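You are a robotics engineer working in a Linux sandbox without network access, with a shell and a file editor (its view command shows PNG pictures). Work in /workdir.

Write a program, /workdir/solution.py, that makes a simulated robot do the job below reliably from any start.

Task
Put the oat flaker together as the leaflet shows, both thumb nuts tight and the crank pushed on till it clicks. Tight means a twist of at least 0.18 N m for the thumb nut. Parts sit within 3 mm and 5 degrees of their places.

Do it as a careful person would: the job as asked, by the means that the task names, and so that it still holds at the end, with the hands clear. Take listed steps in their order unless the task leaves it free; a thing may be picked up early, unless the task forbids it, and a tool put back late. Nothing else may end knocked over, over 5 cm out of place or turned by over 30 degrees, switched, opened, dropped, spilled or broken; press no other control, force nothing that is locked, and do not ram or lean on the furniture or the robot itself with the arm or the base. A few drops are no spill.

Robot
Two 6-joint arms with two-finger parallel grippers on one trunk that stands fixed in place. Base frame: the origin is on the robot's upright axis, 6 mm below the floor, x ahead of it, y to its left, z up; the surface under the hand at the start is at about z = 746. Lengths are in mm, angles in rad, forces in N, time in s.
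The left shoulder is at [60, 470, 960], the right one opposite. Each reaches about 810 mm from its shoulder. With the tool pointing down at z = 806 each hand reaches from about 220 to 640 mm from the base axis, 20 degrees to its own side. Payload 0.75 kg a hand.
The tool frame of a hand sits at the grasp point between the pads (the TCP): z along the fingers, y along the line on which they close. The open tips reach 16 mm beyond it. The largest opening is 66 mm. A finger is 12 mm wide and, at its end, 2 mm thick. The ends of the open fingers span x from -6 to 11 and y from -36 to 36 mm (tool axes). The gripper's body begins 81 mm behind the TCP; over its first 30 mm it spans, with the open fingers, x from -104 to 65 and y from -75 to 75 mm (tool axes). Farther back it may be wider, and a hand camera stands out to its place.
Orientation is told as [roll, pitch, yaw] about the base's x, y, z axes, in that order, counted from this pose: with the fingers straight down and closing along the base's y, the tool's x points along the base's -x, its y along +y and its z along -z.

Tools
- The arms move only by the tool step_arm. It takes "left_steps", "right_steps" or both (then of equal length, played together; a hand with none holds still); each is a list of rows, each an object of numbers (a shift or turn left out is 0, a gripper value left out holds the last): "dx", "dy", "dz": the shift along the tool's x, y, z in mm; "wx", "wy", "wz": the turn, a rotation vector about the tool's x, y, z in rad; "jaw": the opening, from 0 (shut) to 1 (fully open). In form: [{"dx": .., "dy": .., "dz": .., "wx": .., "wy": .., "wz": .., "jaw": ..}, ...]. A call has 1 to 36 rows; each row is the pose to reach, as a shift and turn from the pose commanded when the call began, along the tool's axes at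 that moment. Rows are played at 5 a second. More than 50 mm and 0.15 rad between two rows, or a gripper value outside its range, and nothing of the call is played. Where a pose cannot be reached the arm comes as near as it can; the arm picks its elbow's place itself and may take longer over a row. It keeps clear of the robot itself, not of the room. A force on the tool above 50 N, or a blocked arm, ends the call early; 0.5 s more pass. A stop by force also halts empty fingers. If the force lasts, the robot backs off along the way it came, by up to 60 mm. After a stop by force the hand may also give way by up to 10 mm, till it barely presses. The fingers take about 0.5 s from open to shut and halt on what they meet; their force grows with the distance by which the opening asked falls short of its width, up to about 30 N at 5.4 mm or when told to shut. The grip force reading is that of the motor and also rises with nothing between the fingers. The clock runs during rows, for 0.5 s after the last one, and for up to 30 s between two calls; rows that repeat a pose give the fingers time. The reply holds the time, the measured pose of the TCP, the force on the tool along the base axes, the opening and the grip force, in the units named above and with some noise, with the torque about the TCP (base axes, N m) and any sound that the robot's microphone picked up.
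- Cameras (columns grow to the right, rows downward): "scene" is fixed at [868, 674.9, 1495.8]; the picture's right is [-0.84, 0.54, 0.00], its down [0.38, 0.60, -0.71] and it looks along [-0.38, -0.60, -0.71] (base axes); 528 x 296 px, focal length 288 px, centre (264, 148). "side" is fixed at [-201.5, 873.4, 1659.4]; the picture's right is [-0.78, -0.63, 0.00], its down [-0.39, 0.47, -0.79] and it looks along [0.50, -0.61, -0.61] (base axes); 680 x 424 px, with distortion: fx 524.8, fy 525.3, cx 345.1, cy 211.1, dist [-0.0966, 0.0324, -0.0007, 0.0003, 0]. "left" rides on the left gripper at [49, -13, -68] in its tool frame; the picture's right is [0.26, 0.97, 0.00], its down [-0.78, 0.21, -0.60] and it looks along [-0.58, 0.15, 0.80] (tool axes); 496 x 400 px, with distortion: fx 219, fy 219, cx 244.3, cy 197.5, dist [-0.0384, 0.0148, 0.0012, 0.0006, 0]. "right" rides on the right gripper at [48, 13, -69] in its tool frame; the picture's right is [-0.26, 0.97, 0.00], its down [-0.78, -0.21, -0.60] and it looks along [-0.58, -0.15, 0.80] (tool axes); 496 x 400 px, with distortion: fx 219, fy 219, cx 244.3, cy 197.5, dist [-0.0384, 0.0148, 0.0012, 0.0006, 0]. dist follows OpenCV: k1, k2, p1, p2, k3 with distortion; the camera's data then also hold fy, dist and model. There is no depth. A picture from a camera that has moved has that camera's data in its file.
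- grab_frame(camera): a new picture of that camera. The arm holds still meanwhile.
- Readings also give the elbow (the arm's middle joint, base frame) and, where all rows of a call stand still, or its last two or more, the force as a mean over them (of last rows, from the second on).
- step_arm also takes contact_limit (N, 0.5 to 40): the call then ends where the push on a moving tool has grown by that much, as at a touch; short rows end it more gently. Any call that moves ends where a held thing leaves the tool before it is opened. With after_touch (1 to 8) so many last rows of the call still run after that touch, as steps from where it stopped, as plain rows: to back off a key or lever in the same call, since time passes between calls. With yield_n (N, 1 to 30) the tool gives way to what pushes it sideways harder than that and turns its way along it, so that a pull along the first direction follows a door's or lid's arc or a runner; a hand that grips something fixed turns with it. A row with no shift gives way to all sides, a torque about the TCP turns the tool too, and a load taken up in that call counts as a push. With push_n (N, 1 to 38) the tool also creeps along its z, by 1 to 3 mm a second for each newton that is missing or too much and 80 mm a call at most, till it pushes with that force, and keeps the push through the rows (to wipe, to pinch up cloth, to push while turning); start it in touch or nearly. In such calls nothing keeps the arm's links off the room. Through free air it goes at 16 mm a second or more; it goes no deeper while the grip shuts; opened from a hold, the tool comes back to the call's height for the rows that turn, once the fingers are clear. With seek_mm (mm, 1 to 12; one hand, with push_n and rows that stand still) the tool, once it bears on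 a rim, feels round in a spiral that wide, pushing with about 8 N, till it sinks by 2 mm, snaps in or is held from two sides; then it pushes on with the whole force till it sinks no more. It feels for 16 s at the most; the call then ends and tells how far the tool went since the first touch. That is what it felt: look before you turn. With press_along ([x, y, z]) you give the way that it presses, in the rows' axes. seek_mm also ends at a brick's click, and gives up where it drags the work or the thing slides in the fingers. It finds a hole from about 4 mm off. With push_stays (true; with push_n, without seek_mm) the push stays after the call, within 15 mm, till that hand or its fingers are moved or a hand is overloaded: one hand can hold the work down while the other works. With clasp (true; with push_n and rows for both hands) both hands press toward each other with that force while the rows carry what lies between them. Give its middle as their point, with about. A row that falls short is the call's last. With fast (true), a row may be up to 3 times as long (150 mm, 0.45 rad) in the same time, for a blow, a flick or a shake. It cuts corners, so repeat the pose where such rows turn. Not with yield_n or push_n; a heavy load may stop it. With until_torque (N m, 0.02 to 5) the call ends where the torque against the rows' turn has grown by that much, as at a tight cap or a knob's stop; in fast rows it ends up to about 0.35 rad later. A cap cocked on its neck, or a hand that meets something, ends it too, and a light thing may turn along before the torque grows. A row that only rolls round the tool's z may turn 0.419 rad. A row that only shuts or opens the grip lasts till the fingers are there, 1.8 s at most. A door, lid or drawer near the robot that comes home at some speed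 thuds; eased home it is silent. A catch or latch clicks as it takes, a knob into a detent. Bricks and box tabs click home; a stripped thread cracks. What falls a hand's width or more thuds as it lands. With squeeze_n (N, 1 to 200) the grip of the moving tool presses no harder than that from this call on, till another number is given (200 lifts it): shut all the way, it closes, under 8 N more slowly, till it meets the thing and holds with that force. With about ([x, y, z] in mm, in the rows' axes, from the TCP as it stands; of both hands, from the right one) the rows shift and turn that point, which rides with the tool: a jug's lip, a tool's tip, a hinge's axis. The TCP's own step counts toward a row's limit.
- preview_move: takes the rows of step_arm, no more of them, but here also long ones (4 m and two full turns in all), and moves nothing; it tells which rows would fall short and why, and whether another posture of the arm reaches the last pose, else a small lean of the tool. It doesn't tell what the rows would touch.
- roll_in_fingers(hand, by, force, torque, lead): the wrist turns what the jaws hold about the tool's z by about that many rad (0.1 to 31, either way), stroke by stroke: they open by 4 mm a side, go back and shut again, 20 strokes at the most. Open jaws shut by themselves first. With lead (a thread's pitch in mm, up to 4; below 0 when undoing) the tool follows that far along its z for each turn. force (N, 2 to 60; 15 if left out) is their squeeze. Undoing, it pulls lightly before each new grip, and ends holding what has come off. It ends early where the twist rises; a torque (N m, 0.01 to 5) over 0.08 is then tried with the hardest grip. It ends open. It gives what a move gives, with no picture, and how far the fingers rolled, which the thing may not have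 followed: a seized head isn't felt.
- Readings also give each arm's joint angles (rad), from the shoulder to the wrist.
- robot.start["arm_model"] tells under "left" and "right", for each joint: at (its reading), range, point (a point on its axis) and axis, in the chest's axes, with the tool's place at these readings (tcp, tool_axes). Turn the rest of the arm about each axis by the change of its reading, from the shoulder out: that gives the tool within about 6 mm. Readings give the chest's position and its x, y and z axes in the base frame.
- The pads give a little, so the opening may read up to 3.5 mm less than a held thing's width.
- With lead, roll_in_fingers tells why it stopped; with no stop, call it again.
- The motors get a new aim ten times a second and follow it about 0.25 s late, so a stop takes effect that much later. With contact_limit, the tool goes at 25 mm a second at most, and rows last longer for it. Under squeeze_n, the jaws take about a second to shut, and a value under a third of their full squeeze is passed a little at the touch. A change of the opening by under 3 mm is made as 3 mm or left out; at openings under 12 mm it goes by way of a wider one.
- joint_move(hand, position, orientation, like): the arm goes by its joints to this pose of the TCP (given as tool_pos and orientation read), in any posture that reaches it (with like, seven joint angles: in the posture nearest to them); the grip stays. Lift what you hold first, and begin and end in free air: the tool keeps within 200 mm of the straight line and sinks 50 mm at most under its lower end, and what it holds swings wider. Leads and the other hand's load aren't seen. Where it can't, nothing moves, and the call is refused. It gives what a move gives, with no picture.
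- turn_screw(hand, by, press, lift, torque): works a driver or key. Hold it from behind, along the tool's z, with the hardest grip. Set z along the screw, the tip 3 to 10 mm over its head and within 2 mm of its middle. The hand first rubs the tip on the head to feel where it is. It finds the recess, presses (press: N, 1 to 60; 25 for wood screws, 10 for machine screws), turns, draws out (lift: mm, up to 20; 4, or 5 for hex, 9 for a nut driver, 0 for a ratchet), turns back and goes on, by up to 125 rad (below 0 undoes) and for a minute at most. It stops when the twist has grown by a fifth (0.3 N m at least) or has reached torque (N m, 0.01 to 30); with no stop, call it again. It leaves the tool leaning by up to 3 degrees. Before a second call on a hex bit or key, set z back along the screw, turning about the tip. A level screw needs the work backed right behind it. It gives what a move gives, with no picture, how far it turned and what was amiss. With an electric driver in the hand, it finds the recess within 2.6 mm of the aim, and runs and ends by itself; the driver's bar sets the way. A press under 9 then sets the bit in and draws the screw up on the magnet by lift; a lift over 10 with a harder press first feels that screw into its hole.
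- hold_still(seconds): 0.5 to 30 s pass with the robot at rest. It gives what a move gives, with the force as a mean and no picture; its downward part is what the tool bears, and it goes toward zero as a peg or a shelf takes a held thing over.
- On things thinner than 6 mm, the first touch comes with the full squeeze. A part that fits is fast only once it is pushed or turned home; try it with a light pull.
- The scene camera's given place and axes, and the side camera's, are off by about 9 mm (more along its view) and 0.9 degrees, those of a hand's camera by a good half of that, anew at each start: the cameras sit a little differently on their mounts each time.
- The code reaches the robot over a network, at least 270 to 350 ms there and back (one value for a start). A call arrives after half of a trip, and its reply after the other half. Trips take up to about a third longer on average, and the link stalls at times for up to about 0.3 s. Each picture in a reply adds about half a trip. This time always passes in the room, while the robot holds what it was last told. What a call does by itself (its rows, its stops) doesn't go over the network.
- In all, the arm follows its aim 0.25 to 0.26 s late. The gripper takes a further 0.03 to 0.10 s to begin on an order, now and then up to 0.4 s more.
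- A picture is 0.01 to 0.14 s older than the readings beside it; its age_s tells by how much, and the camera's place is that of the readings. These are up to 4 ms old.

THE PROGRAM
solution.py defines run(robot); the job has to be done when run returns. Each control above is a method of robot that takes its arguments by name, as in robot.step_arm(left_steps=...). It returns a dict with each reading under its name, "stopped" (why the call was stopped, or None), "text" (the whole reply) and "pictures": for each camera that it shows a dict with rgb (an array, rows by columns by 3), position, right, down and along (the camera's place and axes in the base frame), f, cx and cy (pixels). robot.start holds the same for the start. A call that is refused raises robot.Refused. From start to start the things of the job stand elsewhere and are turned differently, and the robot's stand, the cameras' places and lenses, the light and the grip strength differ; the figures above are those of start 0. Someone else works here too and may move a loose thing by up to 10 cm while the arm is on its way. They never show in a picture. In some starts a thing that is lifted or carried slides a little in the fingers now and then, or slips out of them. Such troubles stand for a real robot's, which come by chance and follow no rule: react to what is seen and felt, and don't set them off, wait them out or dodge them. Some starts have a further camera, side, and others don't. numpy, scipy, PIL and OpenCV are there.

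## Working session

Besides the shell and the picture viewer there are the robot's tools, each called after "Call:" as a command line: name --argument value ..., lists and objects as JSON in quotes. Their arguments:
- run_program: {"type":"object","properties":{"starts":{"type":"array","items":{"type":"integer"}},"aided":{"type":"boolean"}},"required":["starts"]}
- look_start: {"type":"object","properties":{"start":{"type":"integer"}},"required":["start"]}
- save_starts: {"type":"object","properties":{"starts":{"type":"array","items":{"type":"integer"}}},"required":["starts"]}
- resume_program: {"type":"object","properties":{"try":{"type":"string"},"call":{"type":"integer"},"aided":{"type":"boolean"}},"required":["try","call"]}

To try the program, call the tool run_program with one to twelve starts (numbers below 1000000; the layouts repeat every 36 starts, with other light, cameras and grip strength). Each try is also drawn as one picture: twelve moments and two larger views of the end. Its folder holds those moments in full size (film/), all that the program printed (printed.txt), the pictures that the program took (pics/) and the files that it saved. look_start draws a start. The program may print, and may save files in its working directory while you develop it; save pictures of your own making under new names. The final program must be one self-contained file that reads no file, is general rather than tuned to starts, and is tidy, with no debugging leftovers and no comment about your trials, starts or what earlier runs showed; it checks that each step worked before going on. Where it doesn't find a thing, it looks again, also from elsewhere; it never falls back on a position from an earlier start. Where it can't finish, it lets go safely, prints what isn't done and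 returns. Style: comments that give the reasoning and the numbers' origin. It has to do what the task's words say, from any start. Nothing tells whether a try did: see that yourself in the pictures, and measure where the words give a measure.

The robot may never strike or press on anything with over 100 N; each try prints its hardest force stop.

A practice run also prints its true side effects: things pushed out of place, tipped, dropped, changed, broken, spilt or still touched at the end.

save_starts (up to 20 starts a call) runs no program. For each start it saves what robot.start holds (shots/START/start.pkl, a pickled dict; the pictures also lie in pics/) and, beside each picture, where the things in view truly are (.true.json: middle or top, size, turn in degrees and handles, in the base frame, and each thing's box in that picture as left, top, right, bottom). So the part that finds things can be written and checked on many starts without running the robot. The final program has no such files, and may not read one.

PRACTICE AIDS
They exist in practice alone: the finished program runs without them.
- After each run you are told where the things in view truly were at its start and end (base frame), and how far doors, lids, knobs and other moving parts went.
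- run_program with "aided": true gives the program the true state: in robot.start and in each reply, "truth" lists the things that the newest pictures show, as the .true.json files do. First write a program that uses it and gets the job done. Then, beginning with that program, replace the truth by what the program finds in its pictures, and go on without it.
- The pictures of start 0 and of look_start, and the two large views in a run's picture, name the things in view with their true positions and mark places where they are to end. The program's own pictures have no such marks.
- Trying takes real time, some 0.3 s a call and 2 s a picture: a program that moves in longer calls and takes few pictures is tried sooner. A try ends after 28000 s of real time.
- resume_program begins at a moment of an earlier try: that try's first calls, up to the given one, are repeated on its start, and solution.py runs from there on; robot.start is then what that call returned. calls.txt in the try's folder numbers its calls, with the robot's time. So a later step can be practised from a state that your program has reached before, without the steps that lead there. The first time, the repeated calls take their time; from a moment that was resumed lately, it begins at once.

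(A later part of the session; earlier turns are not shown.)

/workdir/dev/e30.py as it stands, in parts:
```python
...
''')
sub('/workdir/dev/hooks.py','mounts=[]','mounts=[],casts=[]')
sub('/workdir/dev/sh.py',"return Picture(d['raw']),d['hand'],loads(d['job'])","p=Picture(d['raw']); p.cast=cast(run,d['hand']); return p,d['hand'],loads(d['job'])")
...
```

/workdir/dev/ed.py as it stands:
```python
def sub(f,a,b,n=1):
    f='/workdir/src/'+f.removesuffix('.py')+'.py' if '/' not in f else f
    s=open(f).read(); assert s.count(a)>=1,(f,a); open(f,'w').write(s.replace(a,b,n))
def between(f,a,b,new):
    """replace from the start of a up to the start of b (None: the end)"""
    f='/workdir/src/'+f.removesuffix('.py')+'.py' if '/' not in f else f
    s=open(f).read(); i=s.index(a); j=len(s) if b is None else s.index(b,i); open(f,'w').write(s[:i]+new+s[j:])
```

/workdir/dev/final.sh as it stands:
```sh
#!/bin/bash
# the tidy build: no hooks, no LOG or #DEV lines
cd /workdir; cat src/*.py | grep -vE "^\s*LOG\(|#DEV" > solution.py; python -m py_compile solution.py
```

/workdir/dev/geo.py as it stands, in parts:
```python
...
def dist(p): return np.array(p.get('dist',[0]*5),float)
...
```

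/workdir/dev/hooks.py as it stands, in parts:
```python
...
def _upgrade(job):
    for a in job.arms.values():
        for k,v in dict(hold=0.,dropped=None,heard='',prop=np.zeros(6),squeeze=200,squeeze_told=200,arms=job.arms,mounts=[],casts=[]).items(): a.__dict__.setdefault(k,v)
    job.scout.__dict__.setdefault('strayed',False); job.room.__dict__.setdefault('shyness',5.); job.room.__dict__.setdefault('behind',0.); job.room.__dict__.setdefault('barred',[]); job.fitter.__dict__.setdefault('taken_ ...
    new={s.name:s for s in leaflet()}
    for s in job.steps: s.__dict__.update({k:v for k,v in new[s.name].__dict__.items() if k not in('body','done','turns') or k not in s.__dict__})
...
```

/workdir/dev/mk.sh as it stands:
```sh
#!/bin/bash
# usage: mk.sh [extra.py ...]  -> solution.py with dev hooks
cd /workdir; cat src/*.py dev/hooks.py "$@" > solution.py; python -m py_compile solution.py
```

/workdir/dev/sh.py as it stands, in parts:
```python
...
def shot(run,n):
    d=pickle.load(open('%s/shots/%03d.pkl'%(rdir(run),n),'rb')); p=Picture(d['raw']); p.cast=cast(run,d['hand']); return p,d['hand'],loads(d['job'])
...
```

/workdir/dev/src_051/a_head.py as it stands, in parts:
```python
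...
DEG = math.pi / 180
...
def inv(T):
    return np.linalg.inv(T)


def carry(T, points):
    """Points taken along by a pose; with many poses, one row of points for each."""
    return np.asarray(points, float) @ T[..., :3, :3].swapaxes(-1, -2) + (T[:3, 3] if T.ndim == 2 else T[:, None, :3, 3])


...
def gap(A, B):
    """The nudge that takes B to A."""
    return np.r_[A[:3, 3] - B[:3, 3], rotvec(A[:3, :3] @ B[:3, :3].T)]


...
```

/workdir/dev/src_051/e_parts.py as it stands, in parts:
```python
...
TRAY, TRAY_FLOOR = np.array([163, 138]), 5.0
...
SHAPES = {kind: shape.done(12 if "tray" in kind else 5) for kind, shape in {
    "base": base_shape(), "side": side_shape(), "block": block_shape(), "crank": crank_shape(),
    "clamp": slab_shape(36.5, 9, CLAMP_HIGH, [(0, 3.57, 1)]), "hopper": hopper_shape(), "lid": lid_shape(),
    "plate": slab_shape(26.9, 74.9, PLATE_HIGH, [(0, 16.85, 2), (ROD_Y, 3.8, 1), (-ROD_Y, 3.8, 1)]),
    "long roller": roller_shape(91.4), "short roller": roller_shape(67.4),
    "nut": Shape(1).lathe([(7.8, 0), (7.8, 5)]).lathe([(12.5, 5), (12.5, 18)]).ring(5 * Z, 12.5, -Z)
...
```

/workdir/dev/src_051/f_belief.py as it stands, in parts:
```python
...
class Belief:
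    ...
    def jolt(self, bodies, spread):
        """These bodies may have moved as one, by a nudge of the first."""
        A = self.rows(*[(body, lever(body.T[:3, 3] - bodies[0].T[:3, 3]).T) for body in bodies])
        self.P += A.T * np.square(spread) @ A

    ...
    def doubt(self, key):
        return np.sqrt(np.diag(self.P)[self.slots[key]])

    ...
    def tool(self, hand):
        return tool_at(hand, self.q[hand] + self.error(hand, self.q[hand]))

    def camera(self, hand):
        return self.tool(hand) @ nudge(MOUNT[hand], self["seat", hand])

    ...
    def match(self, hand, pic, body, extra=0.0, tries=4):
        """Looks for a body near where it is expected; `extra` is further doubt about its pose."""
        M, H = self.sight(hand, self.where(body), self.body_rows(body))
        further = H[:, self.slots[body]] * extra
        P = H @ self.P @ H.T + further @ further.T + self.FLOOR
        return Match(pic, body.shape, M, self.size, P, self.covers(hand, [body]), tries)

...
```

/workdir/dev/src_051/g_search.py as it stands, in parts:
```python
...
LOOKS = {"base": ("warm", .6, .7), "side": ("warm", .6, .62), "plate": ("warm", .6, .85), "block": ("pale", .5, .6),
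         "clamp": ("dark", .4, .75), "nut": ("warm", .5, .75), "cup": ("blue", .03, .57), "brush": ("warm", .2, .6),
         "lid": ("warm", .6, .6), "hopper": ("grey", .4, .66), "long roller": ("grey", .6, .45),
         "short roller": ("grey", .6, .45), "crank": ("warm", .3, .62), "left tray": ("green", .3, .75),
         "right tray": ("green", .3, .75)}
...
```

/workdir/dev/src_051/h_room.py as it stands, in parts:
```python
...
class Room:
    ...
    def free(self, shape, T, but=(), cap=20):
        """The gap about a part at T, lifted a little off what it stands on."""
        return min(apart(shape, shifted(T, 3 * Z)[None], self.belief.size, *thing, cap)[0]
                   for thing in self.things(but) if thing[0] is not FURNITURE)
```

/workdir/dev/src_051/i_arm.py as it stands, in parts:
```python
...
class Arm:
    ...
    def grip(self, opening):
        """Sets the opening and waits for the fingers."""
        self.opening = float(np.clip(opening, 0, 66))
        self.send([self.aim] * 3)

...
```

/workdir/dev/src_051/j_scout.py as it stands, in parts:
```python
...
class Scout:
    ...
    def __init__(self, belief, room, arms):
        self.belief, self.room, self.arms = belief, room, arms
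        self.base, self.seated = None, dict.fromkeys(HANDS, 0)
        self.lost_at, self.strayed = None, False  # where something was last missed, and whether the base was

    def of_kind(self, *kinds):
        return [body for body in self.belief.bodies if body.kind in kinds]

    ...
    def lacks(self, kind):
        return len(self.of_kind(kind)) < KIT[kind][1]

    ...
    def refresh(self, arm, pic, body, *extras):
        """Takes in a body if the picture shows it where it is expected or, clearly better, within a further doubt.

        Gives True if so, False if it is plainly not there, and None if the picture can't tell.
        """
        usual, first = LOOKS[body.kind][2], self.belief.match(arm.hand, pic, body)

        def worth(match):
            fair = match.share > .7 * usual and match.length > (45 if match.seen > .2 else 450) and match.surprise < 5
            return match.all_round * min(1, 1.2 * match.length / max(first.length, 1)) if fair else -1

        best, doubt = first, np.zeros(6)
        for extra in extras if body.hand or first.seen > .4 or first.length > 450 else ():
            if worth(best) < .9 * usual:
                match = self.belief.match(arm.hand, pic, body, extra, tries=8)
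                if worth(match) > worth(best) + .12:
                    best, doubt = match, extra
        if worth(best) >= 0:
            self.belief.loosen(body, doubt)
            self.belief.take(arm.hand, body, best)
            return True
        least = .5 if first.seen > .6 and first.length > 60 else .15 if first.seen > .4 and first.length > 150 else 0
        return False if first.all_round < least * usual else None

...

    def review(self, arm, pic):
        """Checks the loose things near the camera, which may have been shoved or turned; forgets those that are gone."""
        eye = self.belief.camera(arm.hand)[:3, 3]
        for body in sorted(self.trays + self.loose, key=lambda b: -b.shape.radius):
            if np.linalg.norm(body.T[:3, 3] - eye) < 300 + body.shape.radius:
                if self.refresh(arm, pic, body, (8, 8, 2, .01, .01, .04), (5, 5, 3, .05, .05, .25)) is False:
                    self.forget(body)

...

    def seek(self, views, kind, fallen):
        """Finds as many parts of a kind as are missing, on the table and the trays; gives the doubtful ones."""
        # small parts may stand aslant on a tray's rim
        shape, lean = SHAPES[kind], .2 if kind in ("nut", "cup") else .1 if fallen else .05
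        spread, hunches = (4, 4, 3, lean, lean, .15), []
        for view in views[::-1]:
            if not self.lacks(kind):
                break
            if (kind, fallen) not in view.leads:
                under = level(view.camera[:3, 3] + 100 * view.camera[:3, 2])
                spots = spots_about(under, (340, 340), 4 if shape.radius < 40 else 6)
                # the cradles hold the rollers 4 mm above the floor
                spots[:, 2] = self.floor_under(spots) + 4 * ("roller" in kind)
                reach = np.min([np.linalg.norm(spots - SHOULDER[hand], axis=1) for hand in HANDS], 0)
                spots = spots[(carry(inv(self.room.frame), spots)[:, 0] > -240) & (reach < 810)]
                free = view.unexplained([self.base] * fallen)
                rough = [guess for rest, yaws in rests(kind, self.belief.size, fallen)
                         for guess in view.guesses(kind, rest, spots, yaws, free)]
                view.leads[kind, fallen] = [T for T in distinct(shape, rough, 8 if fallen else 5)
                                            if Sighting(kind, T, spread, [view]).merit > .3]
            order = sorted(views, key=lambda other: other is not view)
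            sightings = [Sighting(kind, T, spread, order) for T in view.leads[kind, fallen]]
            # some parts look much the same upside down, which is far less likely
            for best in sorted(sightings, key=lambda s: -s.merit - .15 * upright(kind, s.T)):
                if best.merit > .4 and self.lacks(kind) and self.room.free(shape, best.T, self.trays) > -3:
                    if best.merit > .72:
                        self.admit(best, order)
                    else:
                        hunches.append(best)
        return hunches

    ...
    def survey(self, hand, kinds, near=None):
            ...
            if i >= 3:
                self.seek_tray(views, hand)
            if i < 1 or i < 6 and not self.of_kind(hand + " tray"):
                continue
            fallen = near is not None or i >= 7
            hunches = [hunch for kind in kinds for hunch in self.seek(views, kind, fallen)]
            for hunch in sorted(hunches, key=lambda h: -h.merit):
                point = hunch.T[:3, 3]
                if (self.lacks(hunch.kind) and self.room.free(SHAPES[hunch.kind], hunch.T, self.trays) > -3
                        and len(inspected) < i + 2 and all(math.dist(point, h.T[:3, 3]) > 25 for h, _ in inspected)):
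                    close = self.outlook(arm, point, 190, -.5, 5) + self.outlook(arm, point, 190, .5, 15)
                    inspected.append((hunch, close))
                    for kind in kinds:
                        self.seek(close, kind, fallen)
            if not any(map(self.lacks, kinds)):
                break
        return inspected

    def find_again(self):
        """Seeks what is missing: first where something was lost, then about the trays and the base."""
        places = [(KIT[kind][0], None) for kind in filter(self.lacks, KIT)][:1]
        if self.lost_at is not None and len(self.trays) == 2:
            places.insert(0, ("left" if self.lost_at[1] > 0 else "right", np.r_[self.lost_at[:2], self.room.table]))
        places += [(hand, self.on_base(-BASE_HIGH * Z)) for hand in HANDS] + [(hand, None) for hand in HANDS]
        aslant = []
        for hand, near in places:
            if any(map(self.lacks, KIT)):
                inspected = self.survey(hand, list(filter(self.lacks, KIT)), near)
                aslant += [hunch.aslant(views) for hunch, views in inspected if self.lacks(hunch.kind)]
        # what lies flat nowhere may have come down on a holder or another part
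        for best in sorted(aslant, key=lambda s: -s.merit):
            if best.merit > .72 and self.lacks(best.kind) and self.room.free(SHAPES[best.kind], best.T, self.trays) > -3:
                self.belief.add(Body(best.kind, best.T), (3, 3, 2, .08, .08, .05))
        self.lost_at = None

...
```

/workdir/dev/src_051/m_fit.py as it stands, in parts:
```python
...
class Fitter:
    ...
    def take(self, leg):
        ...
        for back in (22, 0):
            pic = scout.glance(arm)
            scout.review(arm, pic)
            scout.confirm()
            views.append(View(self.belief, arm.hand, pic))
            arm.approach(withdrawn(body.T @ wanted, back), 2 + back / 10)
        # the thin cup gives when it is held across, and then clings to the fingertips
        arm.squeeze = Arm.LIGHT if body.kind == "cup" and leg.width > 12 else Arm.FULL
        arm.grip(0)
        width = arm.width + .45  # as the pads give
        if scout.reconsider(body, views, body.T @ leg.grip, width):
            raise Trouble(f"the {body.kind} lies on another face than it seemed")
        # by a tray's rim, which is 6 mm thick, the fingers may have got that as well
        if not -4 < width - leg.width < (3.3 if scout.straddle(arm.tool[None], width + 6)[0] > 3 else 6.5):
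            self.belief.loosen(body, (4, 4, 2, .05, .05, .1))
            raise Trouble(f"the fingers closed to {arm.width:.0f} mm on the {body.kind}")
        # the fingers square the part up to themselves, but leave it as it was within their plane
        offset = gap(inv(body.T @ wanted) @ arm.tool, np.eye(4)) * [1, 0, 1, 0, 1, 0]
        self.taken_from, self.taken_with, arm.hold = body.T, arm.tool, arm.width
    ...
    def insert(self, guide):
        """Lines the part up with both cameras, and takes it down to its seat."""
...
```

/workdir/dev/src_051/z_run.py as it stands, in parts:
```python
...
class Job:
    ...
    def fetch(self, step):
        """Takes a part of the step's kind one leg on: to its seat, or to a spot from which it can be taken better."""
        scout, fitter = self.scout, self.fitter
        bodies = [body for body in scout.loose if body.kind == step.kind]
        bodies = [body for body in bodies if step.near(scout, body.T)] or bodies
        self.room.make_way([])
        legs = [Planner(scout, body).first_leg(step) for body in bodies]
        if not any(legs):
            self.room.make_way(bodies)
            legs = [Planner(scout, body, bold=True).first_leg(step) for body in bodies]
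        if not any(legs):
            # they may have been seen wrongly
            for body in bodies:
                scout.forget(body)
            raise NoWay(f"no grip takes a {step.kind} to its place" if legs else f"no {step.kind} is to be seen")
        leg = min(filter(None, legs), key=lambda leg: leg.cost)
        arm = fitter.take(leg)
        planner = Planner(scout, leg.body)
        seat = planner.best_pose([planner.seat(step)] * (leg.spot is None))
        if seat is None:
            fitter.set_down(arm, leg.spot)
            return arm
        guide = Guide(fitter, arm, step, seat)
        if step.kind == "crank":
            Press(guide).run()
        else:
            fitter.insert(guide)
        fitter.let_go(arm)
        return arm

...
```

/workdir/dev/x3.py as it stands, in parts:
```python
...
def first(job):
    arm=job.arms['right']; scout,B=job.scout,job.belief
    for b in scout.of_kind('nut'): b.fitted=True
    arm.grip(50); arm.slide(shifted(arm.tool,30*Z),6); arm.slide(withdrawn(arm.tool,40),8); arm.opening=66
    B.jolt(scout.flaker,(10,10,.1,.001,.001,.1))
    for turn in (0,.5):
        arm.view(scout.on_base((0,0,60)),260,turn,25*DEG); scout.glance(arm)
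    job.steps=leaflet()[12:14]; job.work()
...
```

```bash
cd /workdir && sed -n '/^class Match/,$p' src/c_picture.py; cat > dev/t59.py <<'E'
import sys; sys.path.insert(0,'/workdir/dev')
from sh import *
for run,ns in (('035_start11',(95,96,119)),('046_start66',(107,108)),('038_start48',(96,118))):
  for n in ns:
    pic,hand,job=shot(run,n); B=job.belief; t=job.scout.of_kind('left tray')[0]; print(run,n,'doubt',B.doubt(t)*[1,1,1,57,57,57])
    for extra in (0.,(8,8,2,.01,.01,.04),(5,5,.1,.001,.001,.03)):
        m=B.match(hand,pic,t,extra,tries=8); d=gap(B.camera(hand)@m.T,t.T)
        print('   share %.2f round %.2f len %d seen %.2f sur %.1f'%(m.share,m.all_round,m.length,m.seen,m.surprise),d[:3],d[5]/DEG//.1/10)
E
python dev/t59.py
```

```text
class Match:
    """The pose and size of a shape that best explain a picture's edges, given a prior with covariance P.

    `share` is the part of the expected edge length that was found; `all_round` is the like, but
    low unless edges of all directions were.  `seen` is the part that nothing hides.  `info` and
    `pull` are the picture's own say (inverse covariance and gradient) at the pose found.
    """

    NOISE = 1.6  # px, as if each pixel of edge were that far off: neighbours err together, by about 0.3 px

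    def __init__(self, pic, shape, T, size, P, covers=(), tries=4):
        self.share = self.all_round = self.length = self.seen = self.surprise = 0.0
        self.merit, self.T, self.size = -np.inf, T, size
        line = Outline(pic, shape, T, size, covers)
        if line.length < 25:
            return
        values, vectors = np.linalg.eigh(P)
        root = vectors * np.sqrt(np.maximum(values, 1e-14))
        starts = [np.zeros(7)]
        if np.sqrt(((line.J @ root) ** 2).sum(1).mean()) > 1.5:
            starts += list(line.guesses(root, np.random.default_rng(0), tries))
        for z in starts:
            if np.abs(line.J @ root @ z).max() > 8:
                own = Outline(pic, shape, nudge(T, root @ z), size + root[6] @ z, covers)
            else:
                own = line
            if own.length >= 25:
                z, merit = self.settle(own, T, size, root, z, ((4, 2.0), (3, 1.2), (2, .8)))[:2]
                merit = merit * min(1, own.length / line.length) * min(line.length, 400) / 6 - z @ z / 2
                if merit > self.merit:
                    self.merit, best = merit, z
        if self.merit > -np.inf:
            line = Outline(pic, shape, nudge(T, root @ best), size + root[6] @ best, covers, most=500)
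            if line.length >= 25:
                z, self.share, self.info, self.pull = self.settle(line, T, size, root, best, ((2, .9), (2, .7)))
                self.T, self.size, self.surprise = nudge(T, root @ z), size + root[6] @ z, math.sqrt(z @ z)
                self.length, self.seen = line.length, line.length / max(line.whole, 1)
                found, expected = (np.linalg.det(line.normal.T * w * line.weight @ line.normal) for w in (line.found, 1))
                self.all_round = math.sqrt(max(found, 0) / (expected + 1e-9))

    def settle(self, line, T, size, root, z, rounds):
        """Weighted least squares, in which each sample leans toward the edges near it."""
        for reach, sigma in rounds:
            line.place(nudge(T, root @ z), size + root[6] @ z)
            offset, clear = line.pic.peaks(line.uv, line.normal, line.dark, reach)
            A, start = line.J @ root, z
            for _ in range(4):
                miss = offset - (A @ (z - start))[:, None]
                like = clear * np.exp(-.5 * (miss / sigma) ** 2)
                w = like / (like.sum(1, keepdims=True) + .15) * (line.weight / self.NOISE ** 2)[:, None]
                wsum, wmiss = w.sum(1), (w * miss).sum(1)
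                step = np.linalg.solve(A.T * wsum @ A + np.eye(7), A.T @ wmiss - z)
                z = z + step
        line.found = like.max(1)
        return z, line.found @ line.weight / line.length, line.J.T * wsum @ line.J, line.J.T @ (wmiss - wsum * (A @ step))
035_start11 95 doubt [0.8  1.6  1.4  0.46 0.24 0.25]
   share 0.64 round 0.67 len 472 seen 0.26 sur 4.0 [ 1.38  5.64 -3.66] -0.5
   share 0.75 round 0.77 len 475 seen 0.26 sur 1.6 [ 3.66  9.74 -0.62] -0.7
   share 0.75 round 0.77 len 475 seen 0.27 sur 2.1 [ 3.64  9.8  -0.91] -0.7
035_start11 96 doubt [0.76 0.96 3.22 2.41 1.94 0.25]
   share 0.68 round 0.69 len 447 seen 0.18 sur 0.6 [ 0.22 -0.04 -0.27] 0.0
   share 0.70 round 0.71 len 432 seen 0.16 sur 0.1 [ 0.14  0.02 -0.  ] -0.1
   share 0.70 round 0.71 len 430 seen 0.16 sur 0.1 [ 0.12 -0.01 -0.  ] -0.1
035_start11 119 doubt [0.75 0.95 3.22 2.41 1.94 0.25]
   share 0.74 round 0.72 len 287 seen 0.15 sur 3.5 [-0.24 -3.43 -5.35] 0.0
   share 0.76 round 0.76 len 287 seen 0.15 sur 1.3 [ 2.05 -7.84 -1.07] -0.2
   share 0.76 round 0.77 len 280 seen 0.14 sur 1.8 [ 2.09 -7.57 -1.14] -0.2
046_start66 107 doubt [1.23 2.45 1.44 0.48 0.3  0.49]
   share 0.78 round 0.75 len 375 seen 0.35 sur 4.2 [ 2.23  9.73 -3.69] 0.0
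   share 0.76 round 0.72 len 380 seen 0.33 sur 1.7 [ 2.55 10.87  0.5 ] -0.1
   share 0.80 round 0.76 len 362 seen 0.33 sur 1.9 [ 2.49 10.37 -0.86] -0.1
046_start66 108 doubt [0.58 0.89 1.04 0.44 0.19 0.15]
   share 0.69 round 0.66 len 392 seen 0.27 sur 2.6 [ 0.49 -0.89  1.28] 0.0
   share 0.70 round 0.68 len 392 seen 0.27 sur 0.6 [ 0.73 -1.44 -0.04] 0.0
   share 0.73 round 0.71 len 395 seen 0.28 sur 1.0 [-0.05  3.64 -0.6 ] 0.0
038_start48 96 doubt [0.47 0.38 0.46 0.1  0.11 0.08]
   share 0.79 round 0.79 len 567 seen 0.59 sur 1.5 [ 0.78 -0.18  0.56] 0.1
   share 0.80 round 0.79 len 572 seen 0.59 sur 1.2 [1.75 0.33 0.88] 0.0
   share 0.79 round 0.79 len 570 seen 0.59 sur 0.9 [ 0.93 -0.38  0.21] 0.1
038_start48 118 doubt [0.45 0.36 0.43 0.09 0.1  0.07]
   share 0.85 round 0.85 len 310 seen 0.16 sur 1.1 [ 0.48 -0.54  0.23] -0.1
   share 0.85 round 0.85 len 310 seen 0.16 sur 0.1 [ 0.65 -0.67 -0.02] -0.1
   share 0.85 round 0.85 len 310 seen 0.16 sur 0.2 [ 0.65 -0.68  0.01] -0.1
```

```bash
cd /workdir/dev && cat > e32.py <<'E'
from ed import *
# the leaflet's drawings
sub('j_scout','''and whether the base was
''','''and whether the base was
        self.untaken = []  # the parts that were seen where no grip could take them
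''')
sub('j_scout','''                spots = spots[(carry(inv(self.room.frame), spots)[:, 0] > -240) & (reach < 810)]
''','''                ahead, aside, _ = carry(inv(self.room.frame), spots).T
                # what seems to lie behind the leaflet is one of its drawings
                spots = spots[(ahead > -240) & (reach < 810) & ((ahead < 190) | (np.abs(aside) > 270))]
''')
sub('j_scout','''    def seek(self, views, kind, fallen):''','''    def credible(self, sighting):
        """Whether such a part is missing and has room there, and hasn't twice been a false hope."""
        kind, T = sighting.kind, sighting.T
        return (self.lacks(kind) and self.room.free(SHAPES[kind], T, self.trays) > -3
                and sum(body.kind == kind and math.dist(body.T[:3, 3], T[:3, 3]) < 50 for body in self.untaken) < 2)

    def seek(self, views, kind, fallen):''')
sub('j_scout','if best.merit > .4 and self.lacks(kind) and self.room.free(shape, best.T, self.trays) > -3:','if best.merit > .4 and self.credible(best):')
sub('j_scout','''                if (self.lacks(hunch.kind) and self.room.free(SHAPES[hunch.kind], hunch.T, self.trays) > -3
                        and len(inspected) < i + 2 and all(''','''                if (self.credible(hunch) and len(inspected) < i + 2
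                        and all(''')
sub('j_scout','if best.merit > .72 and self.lacks(best.kind) and self.room.free(SHAPES[best.kind], best.T, self.trays) > -3:','if best.merit > .72 and self.credible(best):')
sub('z_run','''            # they may have been seen wrongly
''','''            # they may have been seen wrongly
            scout.untaken += bodies
''')
# sliding trays
sub('j_scout','''    def review(self, arm, pic):''','''    def touched(self, point):
        """A tray slides a little, with all that is on it, where fingers or a part rub on it."""
        for tray in self.trays:
            points = carry(inv(tray.T), [point] + [body.T[:3, 3] for body in self.loose])
            beyond = (np.abs(points[:, :2]) - TRAY * self.belief.size).max(1)
            if beyond[0] < 40:
                riders = [body for body, distance in zip(self.loose, beyond[1:]) if distance < 0]
                self.belief.jolt([tray] + riders, (2, 2, .05, .0005, .0005, .012))

    def review(self, arm, pic):''')
sub('j_scout','''                if self.refresh(arm, pic, body, (8, 8, 2, .01, .01, .04), (5, 5, 3, .05, .05, .25)) is False:
''','''                shoves = [(8, 8, 2, .01, .01, .04), (5, 5, 3, .05, .05, .25)]
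                if body in self.trays:
                    shoves = [(8, 8, .1, .001, .001, .04), (10, 10, .1, .001, .001, .15)]
                if self.refresh(arm, pic, body, *shoves) is False:
''')
sub('j_scout','''        usual, first = LOOKS[body.kind][2], self.belief.match(arm.hand, pic, body)
''','''        usual, first = LOOKS[body.kind][2], self.belief.match(arm.hand, pic, body)
        ample = 280 if body in self.trays else 450  # px of edge that count, however much else of the body is hidden
''')
sub('j_scout','(45 if match.seen > .2 else 450)','(45 if match.seen > .2 else ample)')
sub('j_scout','or first.length > 450 else ()','or first.length > ample else ()')
sub('m_fit','''        arm.grip(0)
        width = arm.width + .45''','''        arm.grip(0)
        scout.touched(arm.tool[:3, 3])
        width = arm.width + .45''')
sub('/workdir/dev/hooks.py',"job.scout.__dict__.setdefault('strayed',False);","job.scout.__dict__.setdefault('strayed',False); job.scout.__dict__.setdefault('untaken',[]);")
E
python e32.py && cd .. && dev/final.sh && python dev/lint.py && dev/mk.sh && timeout 500 python dev/dry.py 10 11 30 2>&1 | tail -6 | cut -c1-250; dev/mk.sh
```

```text
blank runs []
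sections [(24, 3), (106, 3), (259, 3), (489, 3), (564, 3), (753, 3), (934, 3), (1128, 3), (1260, 3), (1575, 3), (1955, 3), (2177, 3), (2250, 3), (2551, 3), (2671, 3), (2784, 3)]
10 ok calls 634 sim 1861 cpu 32 legs 19 []  
11 ok calls 636 sim 1848 cpu 31 legs 18 []  
30 ok calls 648 sim 1911 cpu 29 legs 19 []  
```

```bash
cd /workdir && grep -c "def credible\|def touched" solution.py && tail -3 solution.py | cut -c1-80 && grep -c "^CAP" solution.py
```

```text
2
    try: return _slide(arm,T,*a,**k)
    except NoWay: LOG('   NOLINE',arm.joints,joints_for(arm.hand,T),gap(T,arm.to
Arm.slide=_slide2
0
```

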